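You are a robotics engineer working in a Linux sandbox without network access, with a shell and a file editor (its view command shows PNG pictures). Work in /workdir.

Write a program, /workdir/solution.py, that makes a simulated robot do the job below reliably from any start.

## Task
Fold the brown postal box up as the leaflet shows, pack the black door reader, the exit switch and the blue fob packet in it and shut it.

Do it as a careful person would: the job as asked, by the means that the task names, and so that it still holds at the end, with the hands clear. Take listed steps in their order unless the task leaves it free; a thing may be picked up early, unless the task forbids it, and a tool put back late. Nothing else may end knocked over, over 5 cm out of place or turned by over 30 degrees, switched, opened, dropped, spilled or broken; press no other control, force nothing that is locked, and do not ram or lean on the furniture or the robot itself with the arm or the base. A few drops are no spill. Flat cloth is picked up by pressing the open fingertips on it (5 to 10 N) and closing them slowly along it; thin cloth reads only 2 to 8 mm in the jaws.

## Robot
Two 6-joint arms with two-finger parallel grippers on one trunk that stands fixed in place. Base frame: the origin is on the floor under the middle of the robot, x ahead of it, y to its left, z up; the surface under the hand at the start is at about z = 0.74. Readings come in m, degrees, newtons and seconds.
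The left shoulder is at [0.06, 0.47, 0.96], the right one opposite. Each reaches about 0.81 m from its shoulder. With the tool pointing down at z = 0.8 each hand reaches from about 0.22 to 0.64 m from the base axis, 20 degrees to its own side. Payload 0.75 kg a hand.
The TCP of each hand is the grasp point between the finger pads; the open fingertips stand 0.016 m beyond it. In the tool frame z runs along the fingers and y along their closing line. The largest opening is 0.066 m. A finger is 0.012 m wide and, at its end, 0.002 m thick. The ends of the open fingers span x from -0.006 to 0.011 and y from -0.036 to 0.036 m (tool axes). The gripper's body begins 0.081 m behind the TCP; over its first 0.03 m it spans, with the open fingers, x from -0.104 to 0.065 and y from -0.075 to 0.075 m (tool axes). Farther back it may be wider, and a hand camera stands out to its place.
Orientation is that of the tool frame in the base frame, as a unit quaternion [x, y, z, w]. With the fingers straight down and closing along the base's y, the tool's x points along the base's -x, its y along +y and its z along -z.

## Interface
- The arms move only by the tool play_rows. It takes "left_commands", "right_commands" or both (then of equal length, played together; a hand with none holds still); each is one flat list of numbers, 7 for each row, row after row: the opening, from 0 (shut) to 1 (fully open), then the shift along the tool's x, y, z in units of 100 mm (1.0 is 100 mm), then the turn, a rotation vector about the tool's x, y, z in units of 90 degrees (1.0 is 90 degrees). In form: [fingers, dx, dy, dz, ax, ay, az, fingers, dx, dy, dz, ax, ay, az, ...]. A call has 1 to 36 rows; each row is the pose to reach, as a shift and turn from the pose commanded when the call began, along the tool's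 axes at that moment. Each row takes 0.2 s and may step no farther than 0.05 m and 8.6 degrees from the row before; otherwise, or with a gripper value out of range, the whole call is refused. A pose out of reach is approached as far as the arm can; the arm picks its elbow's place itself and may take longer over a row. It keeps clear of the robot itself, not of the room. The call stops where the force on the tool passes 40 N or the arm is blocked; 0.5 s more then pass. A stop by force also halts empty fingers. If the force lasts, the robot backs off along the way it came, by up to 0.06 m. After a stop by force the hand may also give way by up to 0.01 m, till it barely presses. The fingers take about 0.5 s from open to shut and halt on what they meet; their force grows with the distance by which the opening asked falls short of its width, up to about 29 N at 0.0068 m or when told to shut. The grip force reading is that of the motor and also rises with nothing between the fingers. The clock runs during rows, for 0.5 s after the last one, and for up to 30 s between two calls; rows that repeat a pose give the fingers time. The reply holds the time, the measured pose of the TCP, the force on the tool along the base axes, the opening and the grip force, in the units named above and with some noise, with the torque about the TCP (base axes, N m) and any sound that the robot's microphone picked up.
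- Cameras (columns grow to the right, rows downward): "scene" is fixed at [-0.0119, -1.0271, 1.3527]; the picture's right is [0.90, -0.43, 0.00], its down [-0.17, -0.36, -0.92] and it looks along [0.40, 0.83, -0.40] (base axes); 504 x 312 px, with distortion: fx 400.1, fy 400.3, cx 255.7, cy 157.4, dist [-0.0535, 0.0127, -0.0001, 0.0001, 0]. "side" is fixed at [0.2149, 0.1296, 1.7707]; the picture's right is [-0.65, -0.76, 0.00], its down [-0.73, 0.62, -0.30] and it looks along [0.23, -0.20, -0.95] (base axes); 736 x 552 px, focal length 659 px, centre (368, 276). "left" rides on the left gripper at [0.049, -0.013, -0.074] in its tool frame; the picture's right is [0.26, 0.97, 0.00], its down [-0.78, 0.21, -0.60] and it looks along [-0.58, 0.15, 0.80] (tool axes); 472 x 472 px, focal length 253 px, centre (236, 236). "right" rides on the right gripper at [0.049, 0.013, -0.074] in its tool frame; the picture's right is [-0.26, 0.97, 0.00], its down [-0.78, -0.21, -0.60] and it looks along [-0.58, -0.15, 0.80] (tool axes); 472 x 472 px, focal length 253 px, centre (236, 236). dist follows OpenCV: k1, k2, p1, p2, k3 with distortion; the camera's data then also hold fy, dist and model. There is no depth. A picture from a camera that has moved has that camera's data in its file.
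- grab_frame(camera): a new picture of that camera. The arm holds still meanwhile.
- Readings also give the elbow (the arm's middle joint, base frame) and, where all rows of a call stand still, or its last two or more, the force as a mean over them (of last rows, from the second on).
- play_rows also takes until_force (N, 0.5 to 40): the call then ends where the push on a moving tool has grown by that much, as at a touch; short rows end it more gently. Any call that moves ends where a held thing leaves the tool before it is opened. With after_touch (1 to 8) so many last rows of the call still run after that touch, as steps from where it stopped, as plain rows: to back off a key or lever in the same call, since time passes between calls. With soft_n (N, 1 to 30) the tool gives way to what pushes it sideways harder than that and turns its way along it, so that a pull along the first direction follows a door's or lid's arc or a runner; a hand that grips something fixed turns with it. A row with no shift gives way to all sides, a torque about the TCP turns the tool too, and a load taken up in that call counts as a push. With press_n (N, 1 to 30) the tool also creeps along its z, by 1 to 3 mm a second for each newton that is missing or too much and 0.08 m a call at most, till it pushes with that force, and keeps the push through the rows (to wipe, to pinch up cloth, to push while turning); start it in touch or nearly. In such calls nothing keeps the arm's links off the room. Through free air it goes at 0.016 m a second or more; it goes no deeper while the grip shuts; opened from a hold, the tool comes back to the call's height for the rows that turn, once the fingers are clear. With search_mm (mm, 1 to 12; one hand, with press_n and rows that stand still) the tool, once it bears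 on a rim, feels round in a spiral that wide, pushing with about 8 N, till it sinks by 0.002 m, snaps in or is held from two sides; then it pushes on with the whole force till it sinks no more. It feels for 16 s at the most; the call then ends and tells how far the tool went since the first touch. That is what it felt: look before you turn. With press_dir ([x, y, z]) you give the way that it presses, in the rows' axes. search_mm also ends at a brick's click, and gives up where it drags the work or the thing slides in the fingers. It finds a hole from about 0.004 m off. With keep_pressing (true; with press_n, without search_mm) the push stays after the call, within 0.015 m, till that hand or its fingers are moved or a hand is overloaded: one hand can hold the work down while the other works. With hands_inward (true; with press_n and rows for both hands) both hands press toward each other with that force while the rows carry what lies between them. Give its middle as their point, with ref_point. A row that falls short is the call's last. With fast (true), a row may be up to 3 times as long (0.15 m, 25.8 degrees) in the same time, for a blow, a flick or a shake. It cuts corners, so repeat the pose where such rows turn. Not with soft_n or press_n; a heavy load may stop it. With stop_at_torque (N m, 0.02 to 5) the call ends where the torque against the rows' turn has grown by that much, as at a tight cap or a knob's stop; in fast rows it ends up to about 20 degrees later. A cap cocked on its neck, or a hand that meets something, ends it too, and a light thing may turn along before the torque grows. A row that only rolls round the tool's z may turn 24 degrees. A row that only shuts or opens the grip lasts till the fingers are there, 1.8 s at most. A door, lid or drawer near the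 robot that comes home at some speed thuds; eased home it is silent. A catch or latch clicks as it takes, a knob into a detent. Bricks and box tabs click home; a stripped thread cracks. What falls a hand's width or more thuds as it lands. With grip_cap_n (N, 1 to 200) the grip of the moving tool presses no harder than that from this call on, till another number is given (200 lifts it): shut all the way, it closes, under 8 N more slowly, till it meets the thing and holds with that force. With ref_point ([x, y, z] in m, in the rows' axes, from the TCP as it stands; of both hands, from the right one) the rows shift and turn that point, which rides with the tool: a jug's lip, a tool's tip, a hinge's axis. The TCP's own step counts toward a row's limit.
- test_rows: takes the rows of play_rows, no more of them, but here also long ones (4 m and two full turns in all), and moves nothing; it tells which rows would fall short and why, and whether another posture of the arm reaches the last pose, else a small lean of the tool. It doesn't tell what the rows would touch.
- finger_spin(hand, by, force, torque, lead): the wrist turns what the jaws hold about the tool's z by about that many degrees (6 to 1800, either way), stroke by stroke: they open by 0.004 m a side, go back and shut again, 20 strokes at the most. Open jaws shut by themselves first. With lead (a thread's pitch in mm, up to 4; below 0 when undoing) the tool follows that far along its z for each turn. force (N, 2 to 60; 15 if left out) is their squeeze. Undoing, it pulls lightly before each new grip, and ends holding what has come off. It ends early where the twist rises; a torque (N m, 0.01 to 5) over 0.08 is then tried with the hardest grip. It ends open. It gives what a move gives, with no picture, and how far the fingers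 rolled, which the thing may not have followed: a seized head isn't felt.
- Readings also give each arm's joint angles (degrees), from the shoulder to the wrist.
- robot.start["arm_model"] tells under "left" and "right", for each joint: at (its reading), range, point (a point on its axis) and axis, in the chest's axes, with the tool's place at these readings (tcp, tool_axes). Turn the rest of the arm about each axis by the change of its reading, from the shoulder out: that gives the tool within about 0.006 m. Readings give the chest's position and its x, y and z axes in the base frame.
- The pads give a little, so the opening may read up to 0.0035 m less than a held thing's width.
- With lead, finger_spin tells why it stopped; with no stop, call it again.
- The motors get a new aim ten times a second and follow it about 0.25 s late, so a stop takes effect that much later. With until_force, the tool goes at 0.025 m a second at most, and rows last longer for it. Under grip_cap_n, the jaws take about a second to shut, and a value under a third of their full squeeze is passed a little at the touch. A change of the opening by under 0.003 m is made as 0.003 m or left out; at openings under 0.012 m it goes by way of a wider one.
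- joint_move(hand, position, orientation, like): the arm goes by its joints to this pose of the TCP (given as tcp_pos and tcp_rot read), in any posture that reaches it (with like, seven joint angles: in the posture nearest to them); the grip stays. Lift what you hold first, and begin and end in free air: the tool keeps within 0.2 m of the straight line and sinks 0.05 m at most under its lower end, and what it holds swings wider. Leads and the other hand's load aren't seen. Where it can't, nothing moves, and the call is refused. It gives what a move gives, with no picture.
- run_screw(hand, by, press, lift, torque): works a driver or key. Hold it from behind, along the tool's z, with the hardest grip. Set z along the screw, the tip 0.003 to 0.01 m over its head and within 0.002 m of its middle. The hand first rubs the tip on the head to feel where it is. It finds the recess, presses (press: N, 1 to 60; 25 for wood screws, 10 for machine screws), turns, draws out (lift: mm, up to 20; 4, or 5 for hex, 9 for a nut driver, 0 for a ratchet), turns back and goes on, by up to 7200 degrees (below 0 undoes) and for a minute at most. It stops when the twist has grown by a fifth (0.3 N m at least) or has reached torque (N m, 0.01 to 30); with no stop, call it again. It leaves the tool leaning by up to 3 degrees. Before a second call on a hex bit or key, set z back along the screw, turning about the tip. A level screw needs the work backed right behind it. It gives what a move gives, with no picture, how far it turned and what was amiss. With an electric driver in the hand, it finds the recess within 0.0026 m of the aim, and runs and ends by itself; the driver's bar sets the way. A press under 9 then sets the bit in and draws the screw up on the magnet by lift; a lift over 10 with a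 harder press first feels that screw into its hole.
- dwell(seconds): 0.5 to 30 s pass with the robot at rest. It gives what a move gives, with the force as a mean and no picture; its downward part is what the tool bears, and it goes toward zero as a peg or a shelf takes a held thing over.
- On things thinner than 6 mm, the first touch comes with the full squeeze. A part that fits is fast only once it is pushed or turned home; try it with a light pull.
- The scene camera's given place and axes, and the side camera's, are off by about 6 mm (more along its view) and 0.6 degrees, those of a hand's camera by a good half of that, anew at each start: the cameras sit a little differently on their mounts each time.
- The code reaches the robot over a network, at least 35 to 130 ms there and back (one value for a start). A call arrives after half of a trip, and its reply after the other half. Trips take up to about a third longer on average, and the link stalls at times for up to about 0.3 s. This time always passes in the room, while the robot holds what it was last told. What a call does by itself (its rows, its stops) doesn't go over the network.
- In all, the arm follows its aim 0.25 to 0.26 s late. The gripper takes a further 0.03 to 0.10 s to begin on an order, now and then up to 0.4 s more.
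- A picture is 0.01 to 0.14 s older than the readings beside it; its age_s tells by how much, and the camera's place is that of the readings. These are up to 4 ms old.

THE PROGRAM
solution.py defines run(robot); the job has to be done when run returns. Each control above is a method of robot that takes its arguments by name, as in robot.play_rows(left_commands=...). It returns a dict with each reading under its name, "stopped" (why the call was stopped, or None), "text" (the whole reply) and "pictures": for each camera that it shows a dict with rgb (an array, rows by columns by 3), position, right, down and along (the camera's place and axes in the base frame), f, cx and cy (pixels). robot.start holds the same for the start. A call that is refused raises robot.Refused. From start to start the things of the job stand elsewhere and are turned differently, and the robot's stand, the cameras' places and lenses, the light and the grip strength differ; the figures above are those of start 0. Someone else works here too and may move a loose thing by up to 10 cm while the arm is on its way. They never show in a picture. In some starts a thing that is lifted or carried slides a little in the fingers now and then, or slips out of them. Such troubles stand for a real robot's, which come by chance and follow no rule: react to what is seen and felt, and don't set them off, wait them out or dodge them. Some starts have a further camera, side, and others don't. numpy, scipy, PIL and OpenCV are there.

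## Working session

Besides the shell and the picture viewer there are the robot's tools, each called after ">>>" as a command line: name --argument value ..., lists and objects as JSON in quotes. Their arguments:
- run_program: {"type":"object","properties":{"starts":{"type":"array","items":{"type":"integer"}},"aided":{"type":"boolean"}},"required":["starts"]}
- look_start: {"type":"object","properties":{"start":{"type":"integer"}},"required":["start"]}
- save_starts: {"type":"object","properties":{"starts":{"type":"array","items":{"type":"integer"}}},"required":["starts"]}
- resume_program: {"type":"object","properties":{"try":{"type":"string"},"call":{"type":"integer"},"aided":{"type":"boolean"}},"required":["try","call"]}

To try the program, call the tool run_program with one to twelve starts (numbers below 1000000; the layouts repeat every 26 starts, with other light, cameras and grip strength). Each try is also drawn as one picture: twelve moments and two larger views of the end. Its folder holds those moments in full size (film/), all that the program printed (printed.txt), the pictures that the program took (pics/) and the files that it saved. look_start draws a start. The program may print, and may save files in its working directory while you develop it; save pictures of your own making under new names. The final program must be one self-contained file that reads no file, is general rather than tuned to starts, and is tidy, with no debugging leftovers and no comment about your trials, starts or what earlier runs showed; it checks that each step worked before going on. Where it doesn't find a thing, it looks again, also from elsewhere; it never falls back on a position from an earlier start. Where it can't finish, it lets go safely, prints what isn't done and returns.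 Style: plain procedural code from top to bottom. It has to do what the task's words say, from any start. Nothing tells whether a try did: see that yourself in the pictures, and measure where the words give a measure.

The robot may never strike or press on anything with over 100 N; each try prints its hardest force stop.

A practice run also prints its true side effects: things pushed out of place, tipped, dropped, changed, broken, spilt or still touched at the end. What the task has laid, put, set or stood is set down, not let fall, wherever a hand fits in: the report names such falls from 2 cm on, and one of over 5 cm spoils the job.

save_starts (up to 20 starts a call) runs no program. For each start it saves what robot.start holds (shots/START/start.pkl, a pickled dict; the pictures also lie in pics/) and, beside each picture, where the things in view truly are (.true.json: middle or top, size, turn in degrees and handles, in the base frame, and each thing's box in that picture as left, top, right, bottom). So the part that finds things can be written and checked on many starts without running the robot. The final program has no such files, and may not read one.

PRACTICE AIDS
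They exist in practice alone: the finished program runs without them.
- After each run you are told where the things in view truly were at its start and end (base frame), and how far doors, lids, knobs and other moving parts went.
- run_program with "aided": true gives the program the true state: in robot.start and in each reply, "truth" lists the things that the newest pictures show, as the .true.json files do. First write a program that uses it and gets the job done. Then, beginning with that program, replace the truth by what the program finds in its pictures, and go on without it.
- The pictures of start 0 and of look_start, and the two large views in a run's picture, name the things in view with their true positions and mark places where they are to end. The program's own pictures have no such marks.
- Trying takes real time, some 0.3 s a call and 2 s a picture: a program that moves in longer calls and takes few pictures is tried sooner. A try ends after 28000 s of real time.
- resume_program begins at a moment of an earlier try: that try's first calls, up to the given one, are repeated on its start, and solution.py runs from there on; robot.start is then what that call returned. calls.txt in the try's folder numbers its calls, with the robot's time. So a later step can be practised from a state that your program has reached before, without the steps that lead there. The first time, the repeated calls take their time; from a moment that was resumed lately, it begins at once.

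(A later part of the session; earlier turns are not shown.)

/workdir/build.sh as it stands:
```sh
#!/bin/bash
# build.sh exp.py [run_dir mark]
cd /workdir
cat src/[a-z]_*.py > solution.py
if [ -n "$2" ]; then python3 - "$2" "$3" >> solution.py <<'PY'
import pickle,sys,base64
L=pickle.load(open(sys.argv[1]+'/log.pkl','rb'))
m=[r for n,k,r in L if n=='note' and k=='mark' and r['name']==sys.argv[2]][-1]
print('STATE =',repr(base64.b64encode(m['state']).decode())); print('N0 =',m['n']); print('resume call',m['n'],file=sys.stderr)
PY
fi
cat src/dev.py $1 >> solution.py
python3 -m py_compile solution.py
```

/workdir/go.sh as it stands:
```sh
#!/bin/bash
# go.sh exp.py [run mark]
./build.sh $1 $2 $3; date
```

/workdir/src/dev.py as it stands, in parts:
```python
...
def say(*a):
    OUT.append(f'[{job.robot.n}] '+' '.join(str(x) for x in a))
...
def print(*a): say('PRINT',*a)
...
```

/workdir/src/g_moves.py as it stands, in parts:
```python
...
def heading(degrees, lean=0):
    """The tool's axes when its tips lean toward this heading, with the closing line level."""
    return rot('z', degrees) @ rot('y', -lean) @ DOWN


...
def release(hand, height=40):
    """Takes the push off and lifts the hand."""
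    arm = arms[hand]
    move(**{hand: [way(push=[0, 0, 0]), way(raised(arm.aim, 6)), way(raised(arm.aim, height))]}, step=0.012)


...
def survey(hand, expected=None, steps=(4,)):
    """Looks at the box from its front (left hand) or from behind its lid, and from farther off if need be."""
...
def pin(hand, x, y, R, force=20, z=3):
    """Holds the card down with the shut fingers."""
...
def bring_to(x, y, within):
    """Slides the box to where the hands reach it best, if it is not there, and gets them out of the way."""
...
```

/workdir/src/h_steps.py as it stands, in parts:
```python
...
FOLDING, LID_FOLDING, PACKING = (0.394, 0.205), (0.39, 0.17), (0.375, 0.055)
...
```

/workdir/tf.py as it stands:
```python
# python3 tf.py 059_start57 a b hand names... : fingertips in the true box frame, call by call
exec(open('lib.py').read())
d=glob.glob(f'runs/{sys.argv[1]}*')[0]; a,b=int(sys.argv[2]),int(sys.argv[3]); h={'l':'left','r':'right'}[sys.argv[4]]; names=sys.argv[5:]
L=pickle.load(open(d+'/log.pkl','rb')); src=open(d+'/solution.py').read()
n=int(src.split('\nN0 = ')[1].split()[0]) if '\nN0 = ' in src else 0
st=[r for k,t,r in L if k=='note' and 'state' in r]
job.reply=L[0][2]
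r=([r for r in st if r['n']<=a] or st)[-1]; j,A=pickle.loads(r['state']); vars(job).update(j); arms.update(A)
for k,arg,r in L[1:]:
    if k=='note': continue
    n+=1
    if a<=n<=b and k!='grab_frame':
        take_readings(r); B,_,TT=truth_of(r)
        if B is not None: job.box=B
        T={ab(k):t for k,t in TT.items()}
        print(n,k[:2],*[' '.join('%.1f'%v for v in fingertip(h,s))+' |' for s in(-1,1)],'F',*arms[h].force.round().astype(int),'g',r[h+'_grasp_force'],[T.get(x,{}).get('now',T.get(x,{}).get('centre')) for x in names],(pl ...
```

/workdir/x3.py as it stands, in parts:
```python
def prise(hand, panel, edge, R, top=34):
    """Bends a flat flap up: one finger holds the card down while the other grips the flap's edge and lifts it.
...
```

```bash
cd /workdir; for s in 163 164; do grep -E 'swept|held' runs/071_start$s/out.txt | tail -14 | cut -c1-130; done; python3 tf.py 071_start163 397 407 r nw; python3 tf.py 071_start164 336 346 r fw
```

```text
[201]    held 77.4 36.9 20.8 | 73.7 38.3 20.7 | F -2 1 4 g 33.3 [151.8, 85.9] 2 -1 2  
[211]    held -79.3 49.3 24.4 | -74.8 50.8 24.4 | F 2 0 0 g 3.5 [151.6, 86.4] 0 -1 2  
[222]    held -74.0 -49.9 23.3 | -78.3 -48.4 23.4 | F 1 -1 -3 g 2.8 [152.8, 87.0] 0 -1 2  
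[233]    held 73.7 -39.5 23.1 | 78.7 -37.7 23.2 | F -4 1 1 g 3.2 [152.4, 84.2] 2 -1 2  
[265]    #swept -1.8 2.0 78.9 | -1.0 68.0 78.9 | F -2 4 1 g 0.0 [87.7] 1 1 1 ('gap', 2) 
[269]    held -1.0 0.3 79.4 | -0.1 66.3 79.4 | F -2 3 1 g 0.0 [89.0] 1 1 1 ('gap', 0) 
[384]    #swept 59.6 -239.0 19.4 | -6.4 -239.3 19.0 | F 4 0 3 g 0.1 [150.5] 1 -2 2  
[392]    held 57.5 -236.2 20.9 | -8.5 -236.4 20.7 | F 1 0 0 g 0.1 [150.0] 1 -2 2  
[399]    #swept -8.8 -228.0 12.4 | -71.9 -247.5 14.2 | F -10 -2 8 g 0.7 [104.0] -1 2 2  
[407]    held -8.0 -227.8 11.4 | -70.9 -247.5 13.1 | F -9 -3 7 g 0.2 [103.5] -1 2 2  
[415]    #swept 26.0 -268.3 23.6 | 26.1 -204.4 40.3 | F -2 -8 1 g 0.0 [124.4] 1 1 2  
[419]    held 24.9 -265.1 23.4 | 24.6 -201.3 40.1 | F -1 -5 1 g 0.0 [130.7] 1 1 2  
[441]    #swept 7.1 -232.1 13.5 | -56.3 -250.5 13.4 | F -2 -1 5 g 0.0 [161.2] 0 -3 2  
[449]    held 7.6 -231.6 12.9 | -55.7 -250.3 13.2 | F -2 -3 3 g 0.0 [161.4] 0 -3 2  
[152]    held 77.2 32.3 22.1 | 72.4 34.0 22.0 | F -3 2 1 g 1.1 [155.9, 83.6] 0 1 2  
[163]    held -81.7 48.1 23.1 | -77.3 49.6 23.0 | F 3 0 0 g 3.5 [152.8, 83.5] 0 -1 2  
[174]    held -76.1 -49.2 23.2 | -80.9 -47.5 23.2 | F 2 -1 0 g 1.7 [154.5, 83.9] 0 -1 2  
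[185]    held 72.8 -38.8 23.1 | 77.7 -37.2 23.1 | F -3 1 0 g 3.7 [153.6, 83.8] 2 -1 3  
[218]    #swept -2.7 5.1 79.4 | -2.3 71.0 79.9 | F -3 5 1 g 0.1 [87.6] 0 1 1 ('gap', 2) 
[222]    held -2.4 2.7 79.4 | -1.9 68.6 79.9 | F -2 2 0 g 0.0 [90.0] 1 2 1 ('gap', 0) 
[338]    #swept 53.2 -238.2 19.5 | -12.7 -239.1 19.4 | F 3 0 3 g 1.1 [154.8] 2 -5 2  
[346]    held 53.2 -239.6 19.3 | -12.3 -239.9 19.4 | F 1 0 -1 g 0.1 [86.4] 2 -5 2  
[353]    #swept 8.7 -232.6 14.2 | -54.2 -250.8 14.4 | F -2 -1 6 g 0.2 [158.1] -1 0 2  
[361]    held 9.5 -232.3 13.0 | -53.7 -250.8 13.0 | F -2 -1 4 g 0.8 [160.9] -1 0 2  
[367]    #swept 24.8 -266.7 25.6 | 23.7 -203.1 42.6 | F -2 -6 2 g 1.1 [123.0] 0 1 2  
[371]    held 24.6 -266.0 25.2 | 23.4 -202.3 42.1 | F 0 -6 2 g 1.2 [124.5] 0 1 2  
[395]    #swept 53.9 -233.2 17.4 | -12.0 -234.7 17.7 | F 3 3 3 g 0.8 [158.0] 1 -4 2  
[403]    held 51.8 -234.4 15.6 | -13.7 -236.0 16.2 | F 0 0 3 g 0.4 [161.4] 1 -4 2  
397 pl -76.8 -229.6 25.9 | -137.3 -249.7 9.1 | F 1 0 0 g 0.0 [16.4] [394. 168.  -0.] 
398 pl -77.1 -229.9 21.9 | -137.8 -249.7 5.4 | F -1 -2 0 g 0.1 [16.4] [394. 168.  -0.] 
399 pl -21.5 -229.0 12.4 | -85.6 -244.7 14.2 | F -10 -2 8 g 0.7 [104.0] [390. 169.   3.] 
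400 pl -22.1 -228.7 11.8 | -86.1 -244.5 13.6 | F -10 -2 8 g 0.7 [103.5] [390. 169.   3.] 
401 dw -21.8 -228.7 11.4 | -85.8 -244.5 13.2 | F -10 -4 9 g 0.4 [103.5] [390. 169.   3.] 
402 pl -21.6 -228.7 11.4 | -85.7 -244.5 13.2 | F -10 -4 8 g 0.3 [103.5] [390. 169.   3.] 
403 dw -22.1 -228.7 11.1 | -86.2 -244.4 12.9 | F -10 -4 8 g 0.2 [103.5] [390. 169.   3.] 
404 pl -22.0 -228.7 11.1 | -86.1 -244.5 12.9 | F -9 -4 8 g 0.3 [103.5] [390. 169.   3.] 
405 dw -21.8 -228.6 11.2 | -85.9 -244.4 12.9 | F -10 -4 6 g 0.0 [103.5] [390. 169.   3.] 
406 pl -21.9 -228.8 11.2 | -86.0 -244.4 12.9 | F -11 -4 6 g 0.2 [103.5] [390. 169.   3.] 
407 dw -21.8 -228.8 11.4 | -85.9 -244.5 13.1 | F -9 -3 7 g 0.2 [103.5] [390. 169.   4.] 
336 pl 132.8 -233.1 9.1 | 71.2 -233.6 31.4 | F 0 -1 0 g 0.0 [15.7] [389. 165.   1.] 
337 pl 131.9 -234.6 5.0 | 70.4 -234.2 27.6 | F 2 1 -1 g 0.0 [15.7] [389. 165.   1.] 
338 pl 52.7 -232.2 19.5 | -13.2 -233.6 19.4 | F 3 0 3 g 1.1 [154.8] [391. 164.   0.] 
339 pl 47.6 -232.3 13.0 | -18.3 -233.8 13.6 | F 1 0 3 g 0.4 [165.8] [391. 164.   0.] 
340 dw 40.0 -229.6 8.7 | -25.4 -232.0 9.8 | F 0 1 2 g 0.0 [86.5] [391. 164.   0.] 
341 pl 42.4 -231.2 8.7 | -23.1 -233.4 9.7 | F 1 2 0 g 0.0 [86.4] [391. 164.   0.] 
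342 dw 42.5 -231.3 8.9 | -23.0 -233.5 9.9 | F 1 1 -1 g 0.0 [86.4] [391. 164.   0.] 
343 pl 47.7 -233.7 13.9 | -17.8 -234.9 14.5 | F -1 0 -1 g 0.0 [86.4] [391. 164.   0.] 
344 dw 48.4 -233.4 14.8 | -17.0 -234.5 15.3 | F 1 1 -2 g 0.1 [86.4] [391. 164.   0.] 
345 pl 52.1 -233.7 18.5 | -13.4 -234.5 18.6 | F 0 0 -2 g 0.1 [86.4] [391. 164.   0.] 
346 dw 52.7 -233.6 19.3 | -12.8 -234.3 19.4 | F 1 0 -1 g 0.1 [86.4] [391. 164.   0.] 
```

```bash
cd /workdir; for s in 156 158 160 161 165 167; do echo == $s; awk '/MARK s9/{f=1} f' runs/071_start$s/out.txt | grep -E 'over|tuck|pressed|STOP' | head -7 | cut -c1-150; done
```

```text
== 156
[518]    over 37.6 -18.7 104.0 | 37.6 -18.7 104.0 | F 1 1 3 g 19.4 [None, 49.6, 90.3, 93.2, 75.7] 1 0 1  
[526]    tuck -31.8 17.0 84.8 | -31.9 81.8 72.4 | F -1 4 1 g 0.1 [90.5, 70.3, 90.3, None, 76.6] 1 -1 1  
[527]    tuck -32.4 3.8 77.2 | -32.3 68.7 64.7 | F -2 5 1 g 0.0 [90.5, 72.4, 90.3, None, 102.4] 1 0 1  
[528]    tuck -31.9 3.4 71.1 | -32.0 68.3 58.8 | F -2 6 4 g 0.2 [90.4, 75.6, 90.3, None, 104.8] 1 0 1  
[529]    tuck -31.8 2.2 66.7 | -31.8 67.0 53.8 | F 0 2 3 g 0.1 [90.5, 78.3, 90.3, None, 108.6] 1 0 1  
[532]    pressed -30.7 25.2 45.8 | -30.7 91.2 46.1 | F 1 0 4 g 0.0 [89.5, 93.0, 90.3, None, 87.1] 0 5 1  
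== 158
[535]    over 38.0 -21.4 93.9 | 38.0 -21.4 93.9 | F -1 -2 3 g 23.8 [90.5, 54.0, 90.9, 97.0, 71.8] 1 -1 1  
[541]    tuck -34.6 20.0 85.5 | -34.3 84.7 73.7 | F -2 2 1 g 0.0 [90.4, 70.9, 90.9, None, 71.8] 1 -1 1  
[542]    tuck -33.9 10.1 76.5 | -33.4 75.1 64.8 | F -2 6 3 g 0.8 [88.7, 76.2, 90.9, None, 86.1] 1 -1 1  
[543]    tuck -33.3 9.0 76.1 | -32.9 73.9 64.4 | F -5 10 13 g 1.2 [88.0, 76.9, 90.9, None, 86.8] 1 -1 1  
[544]    tuck -32.4 6.5 75.5 | -32.0 71.2 62.8 | F -6 7 20 g 0.2 [85.9, 79.1, 90.9, None, 88.5] 2 -1 1  
[550] STOP stopped in row 1 (left hand): the force on the tool passed its limit at 40 N (the readings are from after the 
[554]    pressed -31.2 13.3 73.8 | -30.6 79.2 70.3 | F 0 1 20 g 1.5 [86.2, 79.8, 90.9, None, 75.5] 3 5 1  
== 160
[503]    over 37.2 -19.6 99.9 | 37.2 -19.6 99.9 | F -1 -1 3 g 25.5 [90.5, 51.3, None, 93.4, 72.7] 2 0 1  
[510]    tuck -36.2 18.4 87.6 | -35.7 83.1 75.2 | F -2 3 2 g 0.0 [90.3, 69.4, 91.0, None, 74.1] 2 0 1  
[511]    tuck -35.9 7.1 79.5 | -35.7 71.9 67.3 | F -2 5 2 g 0.8 [89.1, 73.0, 91.0, None, 92.8] 2 0 1  
[512]    tuck -35.4 6.0 73.8 | -35.4 70.8 61.6 | F -2 7 3 g 0.6 [89.3, 75.9, 91.0, None, 95.7] 2 0 1  
[513]    tuck -35.7 4.3 68.2 | -35.4 68.9 55.3 | F 1 1 3 g 0.9 [89.4, 79.0, 91.0, None, 100.5] 2 0 1  
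[516]    pressed -36.4 26.5 47.7 | -36.0 92.4 48.1 | F 1 0 1 g 0.0 [89.4, 92.3, 91.0, None, 87.8] 2 7 1  
== 161
[493]    over 37.4 -19.6 98.0 | 37.4 -19.6 98.0 | F -1 -1 3 g 21.5 [90.5, 52.2, 91.0, 91.7, 75.3] 2 0 1  
[501]    tuck -33.7 17.5 88.2 | -33.7 82.3 76.0 | F -2 3 2 g 0.2 [89.8, 69.1, 91.0, None, 75.5] 2 0 1  
[502]    tuck -33.5 5.4 80.5 | -33.3 70.2 68.2 | F -1 4 1 g 0.6 [88.7, 72.1, 91.0, None, 96.2] 2 0 1  
[503]    tuck -32.8 3.8 73.8 | -32.9 68.6 61.5 | F -2 4 2 g 0.3 [88.4, 76.1, 91.0, None, 99.6] 2 0 1  
[504]    tuck -33.2 3.2 69.7 | -33.0 67.9 57.0 | F 0 2 4 g 0.4 [88.4, 78.5, 91.0, None, 102.0] 2 0 1  
[507]    pressed -33.1 28.7 48.5 | -33.0 94.5 49.2 | F 0 1 2 g 0.0 [90.2, 90.5, 91.0, None, 89.7] 2 5 1  
== 165
[488]    over 37.9 -18.1 99.6 | 37.9 -18.1 99.6 | F 1 1 3 g 25.3 [None, 52.4, 90.6, 96.3, 74.9] 1 0 1  
[494]    tuck -35.2 16.2 88.1 | -35.0 80.8 75.5 | F -2 3 1 g 0.6 [90.5, 68.1, 90.6, None, 79.7] 1 0 1  
[495]    tuck -35.1 2.8 80.4 | -35.0 67.6 67.8 | F -2 5 2 g 1.0 [90.5, 69.3, 90.6, None, 103.4] 1 0 1  
[496]    tuck -34.8 1.6 74.8 | -34.7 66.4 62.2 | F -2 5 4 g 0.4 [90.5, 72.5, 90.6, None, 107.2] 1 0 1  
[497]    tuck -35.1 1.0 69.8 | -34.8 65.7 56.8 | F 0 1 3 g 0.6 [90.5, 75.4, 90.6, None, 110.1] 1 0 1  
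[500]    pressed -34.4 25.0 48.9 | -34.2 90.8 49.1 | F 1 0 1 g 0.5 [89.5, 90.8, 90.6, None, 89.3] 1 3 1  
== 167
[549]    over 38.3 -21.5 97.2 | 38.3 -21.5 97.2 | F -2 -1 2 g 25.5 [None, 52.7, 90.8, 95.8, 76.9] -1 -1 1  
[555]    tuck -36.5 16.2 84.7 | -36.1 81.0 72.3 | F -3 4 1 g 0.1 [89.8, 71.2, 90.8, None, 78.0] -1 -1 1  
[556]    tuck -36.2 4.9 77.3 | -35.8 69.6 64.9 | F -3 5 2 g 1.3 [88.4, 74.8, 90.8, None, 98.7] -1 -1 1  
[557]    tuck -35.9 2.5 71.4 | -35.4 67.2 58.9 | F -1 5 2 g 1.0 [89.1, 77.3, 90.8, None, 105.6] 0 0 1  
[558]    tuck -35.9 2.9 66.2 | -35.4 67.6 53.4 | F 0 2 2 g 1.0 [89.2, 80.4, 90.8, None, 107.2] 0 0 1  
[561]    pressed -36.3 26.8 46.7 | -35.8 92.3 47.3 | F -1 3 3 g 0.0 [88.4, 94.0, 90.8, None, 85.8] 0 1 1  
```

```bash
cd /workdir; cat pr.py | head -30; python3 - <<'E'
import glob,re
for d in sorted(glob.glob('runs/071_*')):
    L=open(d+'/out.txt').read().splitlines(); out=[]; cur=None
    for l in L:
        m=re.search(r'#?(squeeze|lifted \d+) (\S+) (\S+) (\S+) \| (\S+) (\S+) (\S+) \| F (\S+) (\S+) (\S+) g (\S+) \[(\S+)\]',l)
        if not m: continue
        v=[float(x) if x!='None' else -1 for x in m.groups()[1:]]
        if m[1]=='squeeze':
            k='ns' if v[0]<-100 and abs(v[1])<30 else 'fs' if v[3]>100 and abs(v[1])<30 else 'iw' if max(v[1],v[4])>150 else 'lf' if min(v[1],v[4])<-300 else 'fw' if v[0]>0 else 'nw'
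            cur=[k,v[9],0,0]; out.append(cur)
        else: cur[2]=max(cur[2],v[10]); cur[3]=v[10]
    print(d[-3:],' '.join(f'{k}:{g:.0f}/{a:.0f}'+('' if e>25 else '!') for k,g,a,e in out))
E
```

```text
# python3 pr.py RUNS : prise outcomes
import sys,glob,re,collections
C=collections.defaultdict(list)
for run in sys.argv[1:]:
  for d in sorted(glob.glob(f'runs/{run}_*')):
    L=open(d+'/out.txt').read().splitlines(); i=0; row=[]
    while i<len(L):
        if 'press ' in L[i]:
            j=i+1
            while j<len(L) and re.search('squeeze|lifted|STOP',L[j]): j+=1
            B=[re.findall(r'-?\d+\.?\d*',l.split('press' if 'press' in l else 'squeeze' if 'squeeze' in l else 'lifted')[1]) for l in L[i:j] if 'STOP' not in l]
            v=[float(x) for x in B[0][:6]]; a,b=v[:3],v[3:]
            kind='near' if a[0]<-135 and abs(a[1])<30 else 'far' if b[0]>135 and abs(b[1])<30 else 'inner' if b[1]>170 else 'flap' if min(a[1],b[1])<-310 else 'fw' if max(a[0],b[0])>120 else 'nw'
            ang=float(re.search(r'\[([-\d.]+)\]',L[j-1][6:])[1]) if re.search(r'\[([-\d.]+)\]',L[j-1][6:]) else -1
            row.append(f'{kind}{ang:.0f}'); C[kind].append(ang); i=j
        else: i+=1
    print(d[5:],*row)
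print({k:(sum(a>22 for a in v),len(v)) for k,v in C.items()})
156 ns:12/36 fs:11/35 iw:12/42 fw:12/33 nw:12/37 lf:13/6! lf:11/36
157 ns:10/36 fs:10/35 iw:10/44 fw:10/35 nw:10/37 lf:10/10! lf:10/36
158 ns:10/35 fs:10/17! fs:11/37 iw:10/37 fw:10/34 nw:10/36 lf:10/34
159 ns:12/12! ns:11/12! ns:12/36 fs:11/34 iw:11/41 fw:12/37 nw:12/8! nw:12/36 lf:11/34
160 ns:10/35 fs:10/34 iw:11/40 fw:10/35 nw:10/36 lf:10/35
161 ns:10/35 fs:11/35 iw:11/40 fw:10/35 nw:11/35 lf:10/35
162 ns:10/12! ns:10/33 fs:10/34 iw:10/40 fw:10/35 nw:10/34 lf:10/36
163 ns:10/12! ns:10/12! ns:10/36 fs:10/35 iw:10/47 fw:10/36 nw:10/36 lf:10/35
164 ns:10/35 fs:10/33 iw:10/41 fw:10/35 nw:10/36 lf:10/34
165 ns:10/36 fs:10/35 iw:10/38 fw:9/36 nw:10/36 lf:10/35
166 ns:10/12! ns:10/35 fs:10/35 iw:10/39 fw:10/35 nw:9/0! nw:10/0! nw:10/37 lf:9/7! lf:10/36
167 ns:10/12! ns:10/7! ns:10/35 fs:10/35 iw:10/38 fw:10/35 nw:10/36 lf:10/34
```

```bash
cd /workdir; for s in 159 162 163 167; do echo == $s; grep -E 'press |squeeze|lifted' runs/071_start$s/out.txt | head -$([ $s = 162 ] && echo 13 || echo 6) | cut -c1-110; done
```

```text
== 159
[73]    #press -143.4 -0.1 -0.9 | -78.1 0.9 2.0 | F 0 0 26 g 0.1 [0.0] 0 0 1  
[74]    #squeeze -140.3 0.1 -0.9 | -80.6 0.7 2.0 | F -2 0 25 g 11.6 [-0.0] -2 0 1  
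[75]    #lifted 14 -140.3 0.1 -0.5 | -80.6 0.7 2.2 | F -7 3 32 g 10.9 [0.2] -2 0 1  
[76]    #lifted 13 -140.1 0.3 4.7 | -80.6 0.9 2.4 | F -8 4 22 g 11.0 [6.4] -2 0 1  
[77]    #lifted 17 -139.0 0.1 9.7 | -80.3 0.8 2.1 | F -9 5 26 g 12.2 [12.5] -2 0 1  
[78]    #lifted 20 -113.4 0.3 8.4 | -82.5 1.2 2.2 | F 2 -4 14 g 0.0 [0.0] -4 1 1  
== 162
[75]    #press -140.7 -1.7 -0.2 | -75.5 -0.9 3.1 | F 0 2 22 g 0.2 [-0.0] 0 -1 2  
[76]    #squeeze -140.4 -1.7 -0.3 | -80.6 -1.0 2.6 | F -3 2 26 g 10.0 [0.1] -1 -1 1  
[77]    #lifted 16 -140.3 -1.8 -0.3 | -80.5 -1.1 2.6 | F -8 5 27 g 9.9 [0.2] -1 -1 1  
[78]    #lifted 18 -140.1 -1.8 4.5 | -80.7 -1.2 2.4 | F -7 3 25 g 9.6 [6.2] -1 -1 1  
[79]    #lifted 21 -139.1 -1.7 9.8 | -80.4 -1.1 2.7 | F -9 3 28 g 9.8 [11.8] -1 -1 1  
[80]    #lifted 23 -107.3 -0.6 7.5 | -82.2 0.1 2.8 | F 3 -2 13 g 0.9 [0.0] -2 0 1  
[100]    #press -144.9 0.1 -0.6 | -79.0 -0.2 2.9 | F -2 4 27 g 0.1 [0.1] 0 -2 1  
[101]    #squeeze -141.3 0.4 -0.8 | -79.7 0.2 2.5 | F -1 3 30 g 9.6 [0.1] -1 -2 1  
[102]    #lifted 14 -141.4 0.4 -0.8 | -79.9 0.2 2.5 | F -5 4 28 g 10.0 [0.1] -1 -2 1  
[103]    #lifted 15 -139.0 0.3 4.2 | -79.8 0.2 2.5 | F -7 1 22 g 9.9 [5.4] -1 -2 1  
[104]    #lifted 20 -138.4 0.4 9.3 | -79.9 0.2 2.5 | F -8 3 26 g 9.8 [11.6] -1 -2 1  
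[105]    #lifted 23 -137.2 0.3 13.8 | -80.0 0.1 2.7 | F -9 3 30 g 9.4 [17.2] -1 -2 1  
[106]    #lifted 23 -131.4 0.3 26.3 | -79.4 0.4 3.0 | F -11 1 30 g 9.3 [33.4] -1 -2 1  
== 163
[72]    #press -144.6 0.3 -0.6 | -78.9 1.0 2.5 | F 0 0 28 g 0.0 [0.0] 0 0 2  
[73]    #squeeze -141.4 0.4 -0.5 | -82.7 0.9 2.3 | F -3 2 30 g 10.1 [-0.0] -3 0 1  
[74]    #lifted 14 -141.3 0.4 -0.5 | -82.9 0.8 2.2 | F -4 -1 26 g 10.3 [0.1] -3 0 1  
[75]    #lifted 16 -141.2 0.6 4.9 | -82.8 1.0 2.3 | F -8 4 26 g 9.7 [6.5] -3 0 1  
[76]    #lifted 19 -140.2 0.6 10.1 | -82.7 1.1 2.7 | F -7 1 23 g 9.8 [12.0] -3 0 1  
[77]    #lifted 23 -120.3 0.4 10.2 | -83.4 1.1 2.7 | F -2 -4 20 g 0.0 [0.1] -3 0 1  
== 167
[72]    #press -144.6 -0.4 -0.4 | -78.8 -0.3 2.8 | F 0 4 27 g 0.0 [0.0] 0 0 2  
[73]    #squeeze -140.4 -0.5 -0.4 | -80.7 -0.4 2.6 | F -4 4 30 g 9.8 [-0.0] -2 0 1  
[74]    #lifted 14 -140.4 -0.6 -0.2 | -80.6 -0.4 2.7 | F -7 6 27 g 10.2 [0.1] -2 0 1  
[75]    #lifted 16 -140.0 -0.8 4.9 | -80.6 -0.6 2.8 | F -10 4 28 g 9.5 [6.2] -2 0 1  
[76]    #lifted 17 -139.2 -0.7 9.8 | -80.6 -0.5 2.7 | F -10 2 24 g 10.2 [12.0] -1 0 1  
[77]    #lifted 21 -124.6 -1.1 11.8 | -80.8 -0.3 3.2 | F -3 -2 22 g 0.1 [0.1] -1 0 1  
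```

```bash
cd /workdir; cat mkx.py ed.py; grep -E 'MARK' runs/071_start159/out.txt | head -3; grep -E 'MARK' runs/071_start167/out.txt | head -3;  grep -E 'MARK' runs/071_start166/out.txt | head -7; awk '/MARK s4/{f=1} /MARK bent/{f=0} f' runs/071_start166/out.txt | cut -c1-130 | sed -n 10,42p
```

```text
# python3 mkx.py FUNC 'old=>new' ... : prints a copy of a function of src with replacements
import sys,glob,re
s=''.join(open(f).read() for f in sorted(glob.glob('/workdir/src/[a-z]_*.py')))
i=s.index('def '+sys.argv[1]+'('); j=s.index('\n\n\n',i); f=s[i:j]
for a in sys.argv[2:]:
    o,n=a.split('=>'); assert o in f,o; f=f.replace(o,n)
print(f+'\n')
def sub(f,old,new):
    f='/workdir/'+f; s=open(f).read(); assert s.count(old)==1,(f,old[:50],s.count(old)); open(f,'w').write(s.replace(old,new))
def cut(f,a,b,new):
    f='/workdir/'+f; s=open(f).read(); i=s.index(a); j=s.index(b,i) if b else len(s); open(f,'w').write(s[:i]+new+s[j:])
[69] MARK s0 t=126
[186] MARK s1 t=344
[236] MARK s2 t=498
[69] MARK s0 t=126
[193] MARK s1 t=370
[241] MARK s2 t=522
[60] MARK s0 t=104
[162] MARK s1 t=290
[210] MARK s2 t=439
[248] MARK s3 t=528
[268] MARK s4 t=575
[389] MARK bent t=808
[440] MARK s5 t=899
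[295] see r [387 170  -1] err [-0.5 -0.7  0.1] q 375 1.00  
[301]    #press -66.4 -225.7 2.9 | -132.2 -225.7 -1.0 | F -2 -4 24 g 0.1 [0.1] 0 1 2  
[302]    #squeeze -66.5 -225.7 2.9 | -131.4 -225.7 -0.9 | F -2 -4 25 g 9.4 [0.1] 0 1 2  
[303]    #lifted 17 -66.5 -225.7 2.9 | -131.3 -225.7 -0.9 | F -4 -1 27 g 9.8 [0.1] 0 1 2  
[304]    #lifted 19 -66.7 -225.4 3.1 | -114.7 -224.9 3.3 | F -2 0 21 g 0.0 [0.1] 0 1 2  
[310] see r [385 168   0] err [-0.7 -0.6  0.2] q 383 1.00  
[314]    #press -64.9 -223.5 2.9 | -130.7 -223.4 -0.7 | F -3 -6 26 g 0.0 [0.1] 1 2 2  
[315]    #squeeze -64.9 -223.5 2.9 | -130.1 -223.5 -0.6 | F -3 -6 26 g 10.0 [0.1] 1 2 2  
[316]    #lifted 16 -64.8 -223.4 2.9 | -130.0 -223.4 -0.5 | F -8 -8 27 g 9.6 [0.1] 1 2 2  
[317]    #lifted 18 -65.2 -223.6 3.1 | -111.9 -223.1 3.5 | F -2 1 21 g 0.1 [0.1] 1 2 2  
[323] see r [380 167  -1] err [-1. -1.  0.] q 383 1.00  
[330] see l [391 169   0] err [ 0.1  0.1 -0.1] q 257 1.00  
[337]    #press -65.6 -223.6 3.0 | -131.2 -223.3 -0.1 | F 0 -2 23 g 0.0 [0.0] 0 -1 2  
[338]    #squeeze -69.8 -223.2 2.7 | -129.5 -223.2 -0.2 | F -2 -4 26 g 9.9 [0.0] -3 -1 2  
[339]    #lifted 16 -69.8 -223.1 2.7 | -129.2 -223.1 0.0 | F -6 -6 25 g 9.8 [0.3] -3 -1 2  
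[340]    #lifted 19 -69.6 -222.9 3.1 | -129.1 -222.9 4.7 | F -7 -5 25 g 9.8 [6.7] -3 -1 2  
[341]    #lifted 22 -69.8 -223.0 2.9 | -128.4 -222.9 8.9 | F -8 -4 27 g 10.0 [13.0] -3 -1 2  
[342]    #lifted 24 -70.0 -222.8 3.1 | -127.2 -222.8 13.5 | F -8 -4 28 g 10.1 [19.7] -3 -1 2  
[343]    #lifted 25 -69.7 -222.6 3.4 | -121.8 -222.5 23.9 | F -12 -5 31 g 9.9 [36.6] -3 -1 2  
[350] see r [394 171   1] err [-0.6 -0.5 -0.1] q 396 1.00  
[354]    #press 0.7 -324.3 0.4 | -0.0 -258.8 3.5 | F -1 1 24 g 0.0 [0.1] 0 1 2  
[355]    #squeeze 1.1 -324.1 0.3 | 0.7 -262.4 3.1 | F -3 -4 28 g 9.4 [0.2] 1 -1 2  
[356]    #lifted 15 1.1 -324.0 0.5 | 0.7 -262.2 3.1 | F -4 -8 23 g 9.4 [0.6] 1 -1 2  
[357]    #lifted 19 0.9 -323.5 4.5 | 0.4 -262.1 3.0 | F -3 -7 26 g 9.7 [6.6] 1 -1 2  
[358]    #lifted 22 0.9 -315.2 7.6 | 0.3 -262.0 3.1 | F 0 -4 25 g 0.1 [0.4] 1 -1 2  
[364] see r [394 173   1] err [-0.8 -1.2 -0. ] fw=85(89) q 399 1.00  
[368]    #press -0.3 -325.1 0.1 | -0.8 -259.3 3.1 | F -2 -2 27 g 0.5 [0.4] 1 1 2  
[369]    #squeeze -0.2 -322.5 0.6 | -0.5 -260.2 3.5 | F -4 -4 29 g 9.7 [0.3] 1 -1 2  
[370]    #lifted 15 -0.3 -322.4 1.1 | -0.6 -260.0 3.4 | F -5 -10 26 g 9.8 [1.0] 1 -1 2  
[371]    #lifted 17 -0.4 -322.2 4.7 | -0.9 -260.1 3.1 | F -4 -8 24 g 9.9 [6.7] 1 0 2  
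[372]    #lifted 21 -0.3 -321.1 8.6 | -0.6 -259.9 3.2 | F -3 -10 26 g 9.5 [13.3] 1 0 2  
[373]    #lifted 23 -0.3 -320.6 12.5 | -0.7 -260.2 3.2 | F -1 -9 26 g 10.5 [19.3] 1 0 2  
[374]    #lifted 25 -0.1 -315.3 22.8 | -0.4 -259.7 3.2 | F -2 -12 31 g 10.3 [36.5] 1 0 2  
```

```bash
cd /workdir; python3 mkx.py prise 'grip_cap_n=12.5=>grip_cap_n=CAP' 'np.arange(20, top + 1, 2)=>[20,21]' '        wait(3)=>        pass' > x3.py; cat >> x3.py <<'E'
def main(robot):
    global CAP
    MUTE.update(['press'])
    for CAP in (16,12.5,16,19,12.5,16,19,14.5):
        say('VARIANT',CAP)
        bring_to(*FOLDING,10)
        ok=prise('left','near side',(-139.5,0),heading(-90,5),21)
        pin('left',-120,0,heading(-90,5),12); release('left')
        survey('left',steps=(8,4))
E
./go.sh x3.py runs/071_start167 s0
```

```text
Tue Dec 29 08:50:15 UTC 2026resume call 69
```

>>> resume_program --try "071_start167" --call 69 --aided true

```text
start 167: the program ran to its end; ended at 507 s after 201 calls; force stops 0; side effects: none; picture: runs/072_start167/film.png
truly, at the start (base frame, m): brown postal box middle [0.395, 0.096, 0.741], turned 180.0 degrees; black door reader middle [0.488, -0.347, 0.757], turned -89.0 degrees; brown postal box inside top [0.395, 0.094, 0.743], turned 180.0 degrees; exit switch middle [0.403, -0.348, 0.757], turned -89.0 degrees; blue fob packet middle [0.32, -0.349, 0.756], turned -89.0 degrees; order board middle [0.398, -0.348, 0.744], turned -89.0 degrees; brown postal box right back ear middle [0.279, -0.009, 0.741], turned to 0.0 degrees (shut 90.0, open 0.0); brown postal box right side middle [0.28, 0.096, 0.741], turned to 0.0 degrees (shut 90.0, open 0.0); brown postal box lid flap middle [0.394, -0.207, 0.741],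 turned to 0.0 degrees (shut 90.0, open 0.0); brown postal box back wall middle [0.395, -0.01, 0.741], turned to -0.0 degrees (shut 90.0, open 0.0); brown postal box right lid wing middle [0.289, -0.113, 0.741], turned to 0.0 degrees (shut 90.0, open 0.0); brown postal box lid middle [0.394, -0.111, 0.741], turned to 0.0 degrees (shut 90.0, open 0.0); brown postal box right front ear middle [0.281, 0.204, 0.741], turned to -0.0 degrees (shut 90.0, open 0.0); brown postal box left back ear middle [0.51, -0.01, 0.741], turned to 0.0 degrees (shut 90.0, open 0.0); brown postal box front wall middle [0.396, 0.201, 0.741], turned to -0.0 degrees (shut 90.0, open 0.0); brown postal box left side middle [0.511, 0.095, 0.741], turned to 0.0 degrees (shut 90.0, open 0.0)
truly, at the end (base frame, m): brown postal box middle [0.419, 0.2, 0.742], turned -180.0 degrees; black door reader middle [0.488, -0.347, 0.757], turned -89.0 degrees; brown postal box inside top [0.419, 0.198, 0.743], turned -180.0 degrees; exit switch middle [0.403, -0.348, 0.757], turned -89.0 degrees; blue fob packet middle [0.32, -0.349, 0.756], turned -89.0 degrees; brown postal box front wall middle [0.418, 0.306, 0.742], turned to 0.3 degrees (shut 90.0, open 0.0); brown postal box wall top middle [0.418, 0.333, 0.742], turned to -0.0 degrees (shut 90.0, open 0.0); brown postal box inner wall middle [0.418, 0.36, 0.742], turned to -0.0 degrees (shut 90.0, open 0.0); brown postal box right front ear middle [0.303, 0.307, 0.747], turned to 0.0 degrees (shut 90.0, open 0.0); brown postal box left front ear middle [0.534, 0.308, 0.742], turned to 0.0 degrees (shut 90.0, open 0.0); order board middle [0.398, -0.348, 0.744], turned -89.0 degrees; brown postal box right side middle [0.303, 0.2, 0.747], turned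 to 12.8 degrees (shut 90.0, open 0.0); brown postal box left side middle [0.534, 0.201, 0.742], turned to 0.1 degrees (shut 90.0, open 0.0); brown postal box back wall middle [0.419, 0.094, 0.742], turned to -0.0 degrees (shut 90.0, open 0.0); brown postal box right back ear middle [0.304, 0.094, 0.747], turned to 0.1 degrees (shut 90.0, open 0.0); brown postal box left back ear middle [0.535, 0.096, 0.742], turned to 0.0 degrees (shut 90.0, open 0.0)
truly, parts that move: brown postal box right back ear turns from 90 (shut) to 0 (open) degrees: 0 at the start, 0 to 0.1 on the way, 0.1 at the end; brown postal box right side turns from 90 (shut) to 0 (open) degrees: 0 at the start, 0 to 34.7 on the way, 12.8 at the end; brown postal box lid flap turns from 90 (shut) to 0 (open) degrees: 0 at the start, 0 to 0 on the way, 0 at the end; brown postal box back wall turns from 90 (shut) to 0 (open) degrees: -0 at the start, -0 to 2.2 on the way, -0 at the end; brown postal box right lid wing turns from 90 (shut) to 0 (open) degrees: 0 at the start, 0 to 0.8 on the way, 0.8 at the end; brown postal box lid turns from 90 (shut) to 0 (open) degrees: 0 at the start, -0.1 to 0.3 on the way, 0 at the end; brown postal box right front ear turns from 90 (shut) to 0 (open) degrees: -0 at the start, -0 to 0.1 on the way, 0 at the end; brown postal box left back ear turns from 90 (shut) to 0 (open) degrees: 0 at the start, 0 to 0.1 on the way, 0 at the end
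```

```bash
cd /workdir; grep -E 'VARIANT|squeeze|lifted|STOP' runs/072_start167/out.txt | awk '/VARIANT/{print; n=0; next} {n++; if(n==1||n>=4) print}' | cut -c1-110
```

```text
[69] VARIANT 16
[77]    squeeze -140.7 1.1 -0.1 | -81.8 1.3 2.8 | F -3 3 23 g 14.9 [0.2] -2 0 1  
[80]    lifted 16 -139.8 1.0 9.9 | -81.6 1.2 2.9 | F -10 3 25 g 13.2 [12.1] -2 0 1  
[81]    lifted 19 -138.4 1.2 15.0 | -81.7 1.4 2.9 | F -9 2 27 g 15.5 [18.5] -2 0 1  
[82]    lifted 21 -137.7 0.9 17.3 | -81.5 1.1 3.0 | F -10 2 29 g 13.8 [21.4] -2 0 1  
[92] VARIANT 12.5
[106]    squeeze -139.7 1.6 -0.3 | -78.1 2.0 2.8 | F -4 7 33 g 10.0 [4.5] -2 -1 1  
[109]    lifted 20 -138.4 1.7 10.1 | -78.1 2.1 2.9 | F -8 3 25 g 9.7 [17.2] -1 -1 1  
[110]    lifted 23 -137.4 1.6 14.7 | -78.1 2.1 2.7 | F -9 2 29 g 9.6 [23.2] -1 -1 1  
[111]    lifted 23 -136.3 1.4 17.6 | -78.0 1.8 3.1 | F -10 2 30 g 9.0 [26.7] -1 -1 1  
[121] VARIANT 16
[125]    squeeze -139.9 1.7 -0.5 | -79.2 2.5 2.6 | F -3 2 30 g 13.8 [7.7] -2 -1 1  
[128]    lifted 20 -138.8 1.8 9.9 | -79.1 2.7 3.0 | F -8 2 27 g 14.5 [20.1] -2 -1 1  
[129]    lifted 22 -137.1 1.5 15.0 | -78.9 2.5 3.0 | F -10 2 29 g 15.2 [26.8] -2 -1 1  
[130]    lifted 22 -136.4 1.6 17.0 | -79.1 2.7 3.0 | F -10 0 29 g 14.6 [29.5] -2 -1 1  
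[140] VARIANT 19
[154]    squeeze -141.6 0.0 -0.2 | -83.4 0.1 2.8 | F -2 3 30 g 19.2 [9.4] -4 -1 1  
[157]    lifted 19 -140.3 0.1 9.6 | -83.1 0.3 2.9 | F -10 3 26 g 19.4 [21.7] -4 -1 1  
[158]    lifted 21 -138.8 -0.1 14.5 | -83.1 0.2 2.7 | F -10 2 28 g 17.4 [28.4] -4 -1 1  
[159]    lifted 23 -137.9 -0.2 16.9 | -83.1 0.1 2.9 | F -9 2 31 g 16.1 [31.3] -3 -1 1  
[169] VARIANT 12.5
[185]    squeeze -141.4 1.1 -0.2 | -83.5 1.3 2.8 | F -5 3 24 g 9.8 [10.4] -4 -1 1  
[188]    lifted 17 -139.8 1.4 9.8 | -83.7 1.9 2.7 | F -9 1 24 g 10.2 [23.2] -4 -1 1  
[189]    lifted 21 -138.5 1.2 14.5 | -83.5 1.6 2.9 | F -10 2 28 g 9.7 [29.2] -3 0 1  
[190]    lifted 22 -137.4 1.1 17.2 | -83.4 1.6 3.2 | F -11 1 30 g 9.5 [32.6] -3 0 1  
[200] VARIANT 16
[205]    squeeze -140.7 -1.7 -0.0 | -82.4 -1.8 2.9 | F -4 6 28 g 14.9 [11.4] -4 -2 1  
[208]    lifted 21 -139.0 -1.5 9.8 | -82.2 -1.6 2.8 | F -8 4 28 g 14.0 [24.1] -4 -1 1  
[209]    lifted 23 -137.3 -1.7 14.7 | -82.1 -1.6 2.9 | F -10 3 30 g 15.3 [30.6] -3 -1 1  
[210]    lifted 23 -136.6 -1.6 16.8 | -82.1 -1.5 2.9 | F -11 2 30 g 14.4 [33.4] -3 -1 1  
[220] VARIANT 19
[235]    squeeze -140.5 -0.3 -0.3 | -83.0 0.0 2.7 | F 0 1 28 g 18.9 [11.9] -4 -1 1  
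[238]    lifted 21 -139.6 -0.1 9.6 | -84.9 0.2 2.7 | F -8 3 27 g 15.9 [24.6] -3 -1 1  
[239]    lifted 23 -137.9 -0.4 14.0 | -84.6 0.0 2.9 | F -10 3 30 g 17.8 [30.3] -3 -1 1  
[240]    lifted 23 -137.0 -0.5 16.6 | -84.8 -0.1 2.9 | F -8 2 28 g 16.9 [33.9] -3 -1 1  
[250] VARIANT 14.5
[255]    squeeze -140.0 -1.0 -0.4 | -81.8 -1.0 2.6 | F -3 5 29 g 12.1 [12.2] -3 -1 1  
[258]    lifted 19 -138.3 -0.9 9.5 | -81.5 -0.7 2.8 | F -9 3 28 g 12.4 [24.6] -3 -1 1  
[259]    lifted 20 -136.8 -1.0 14.4 | -81.5 -0.7 2.8 | F -9 3 30 g 12.4 [31.1] -3 0 1  
[260]    lifted 20 -135.9 -1.2 17.1 | -81.5 -0.9 3.0 | F -10 3 30 g 12.0 [34.7] -3 0 1  
```

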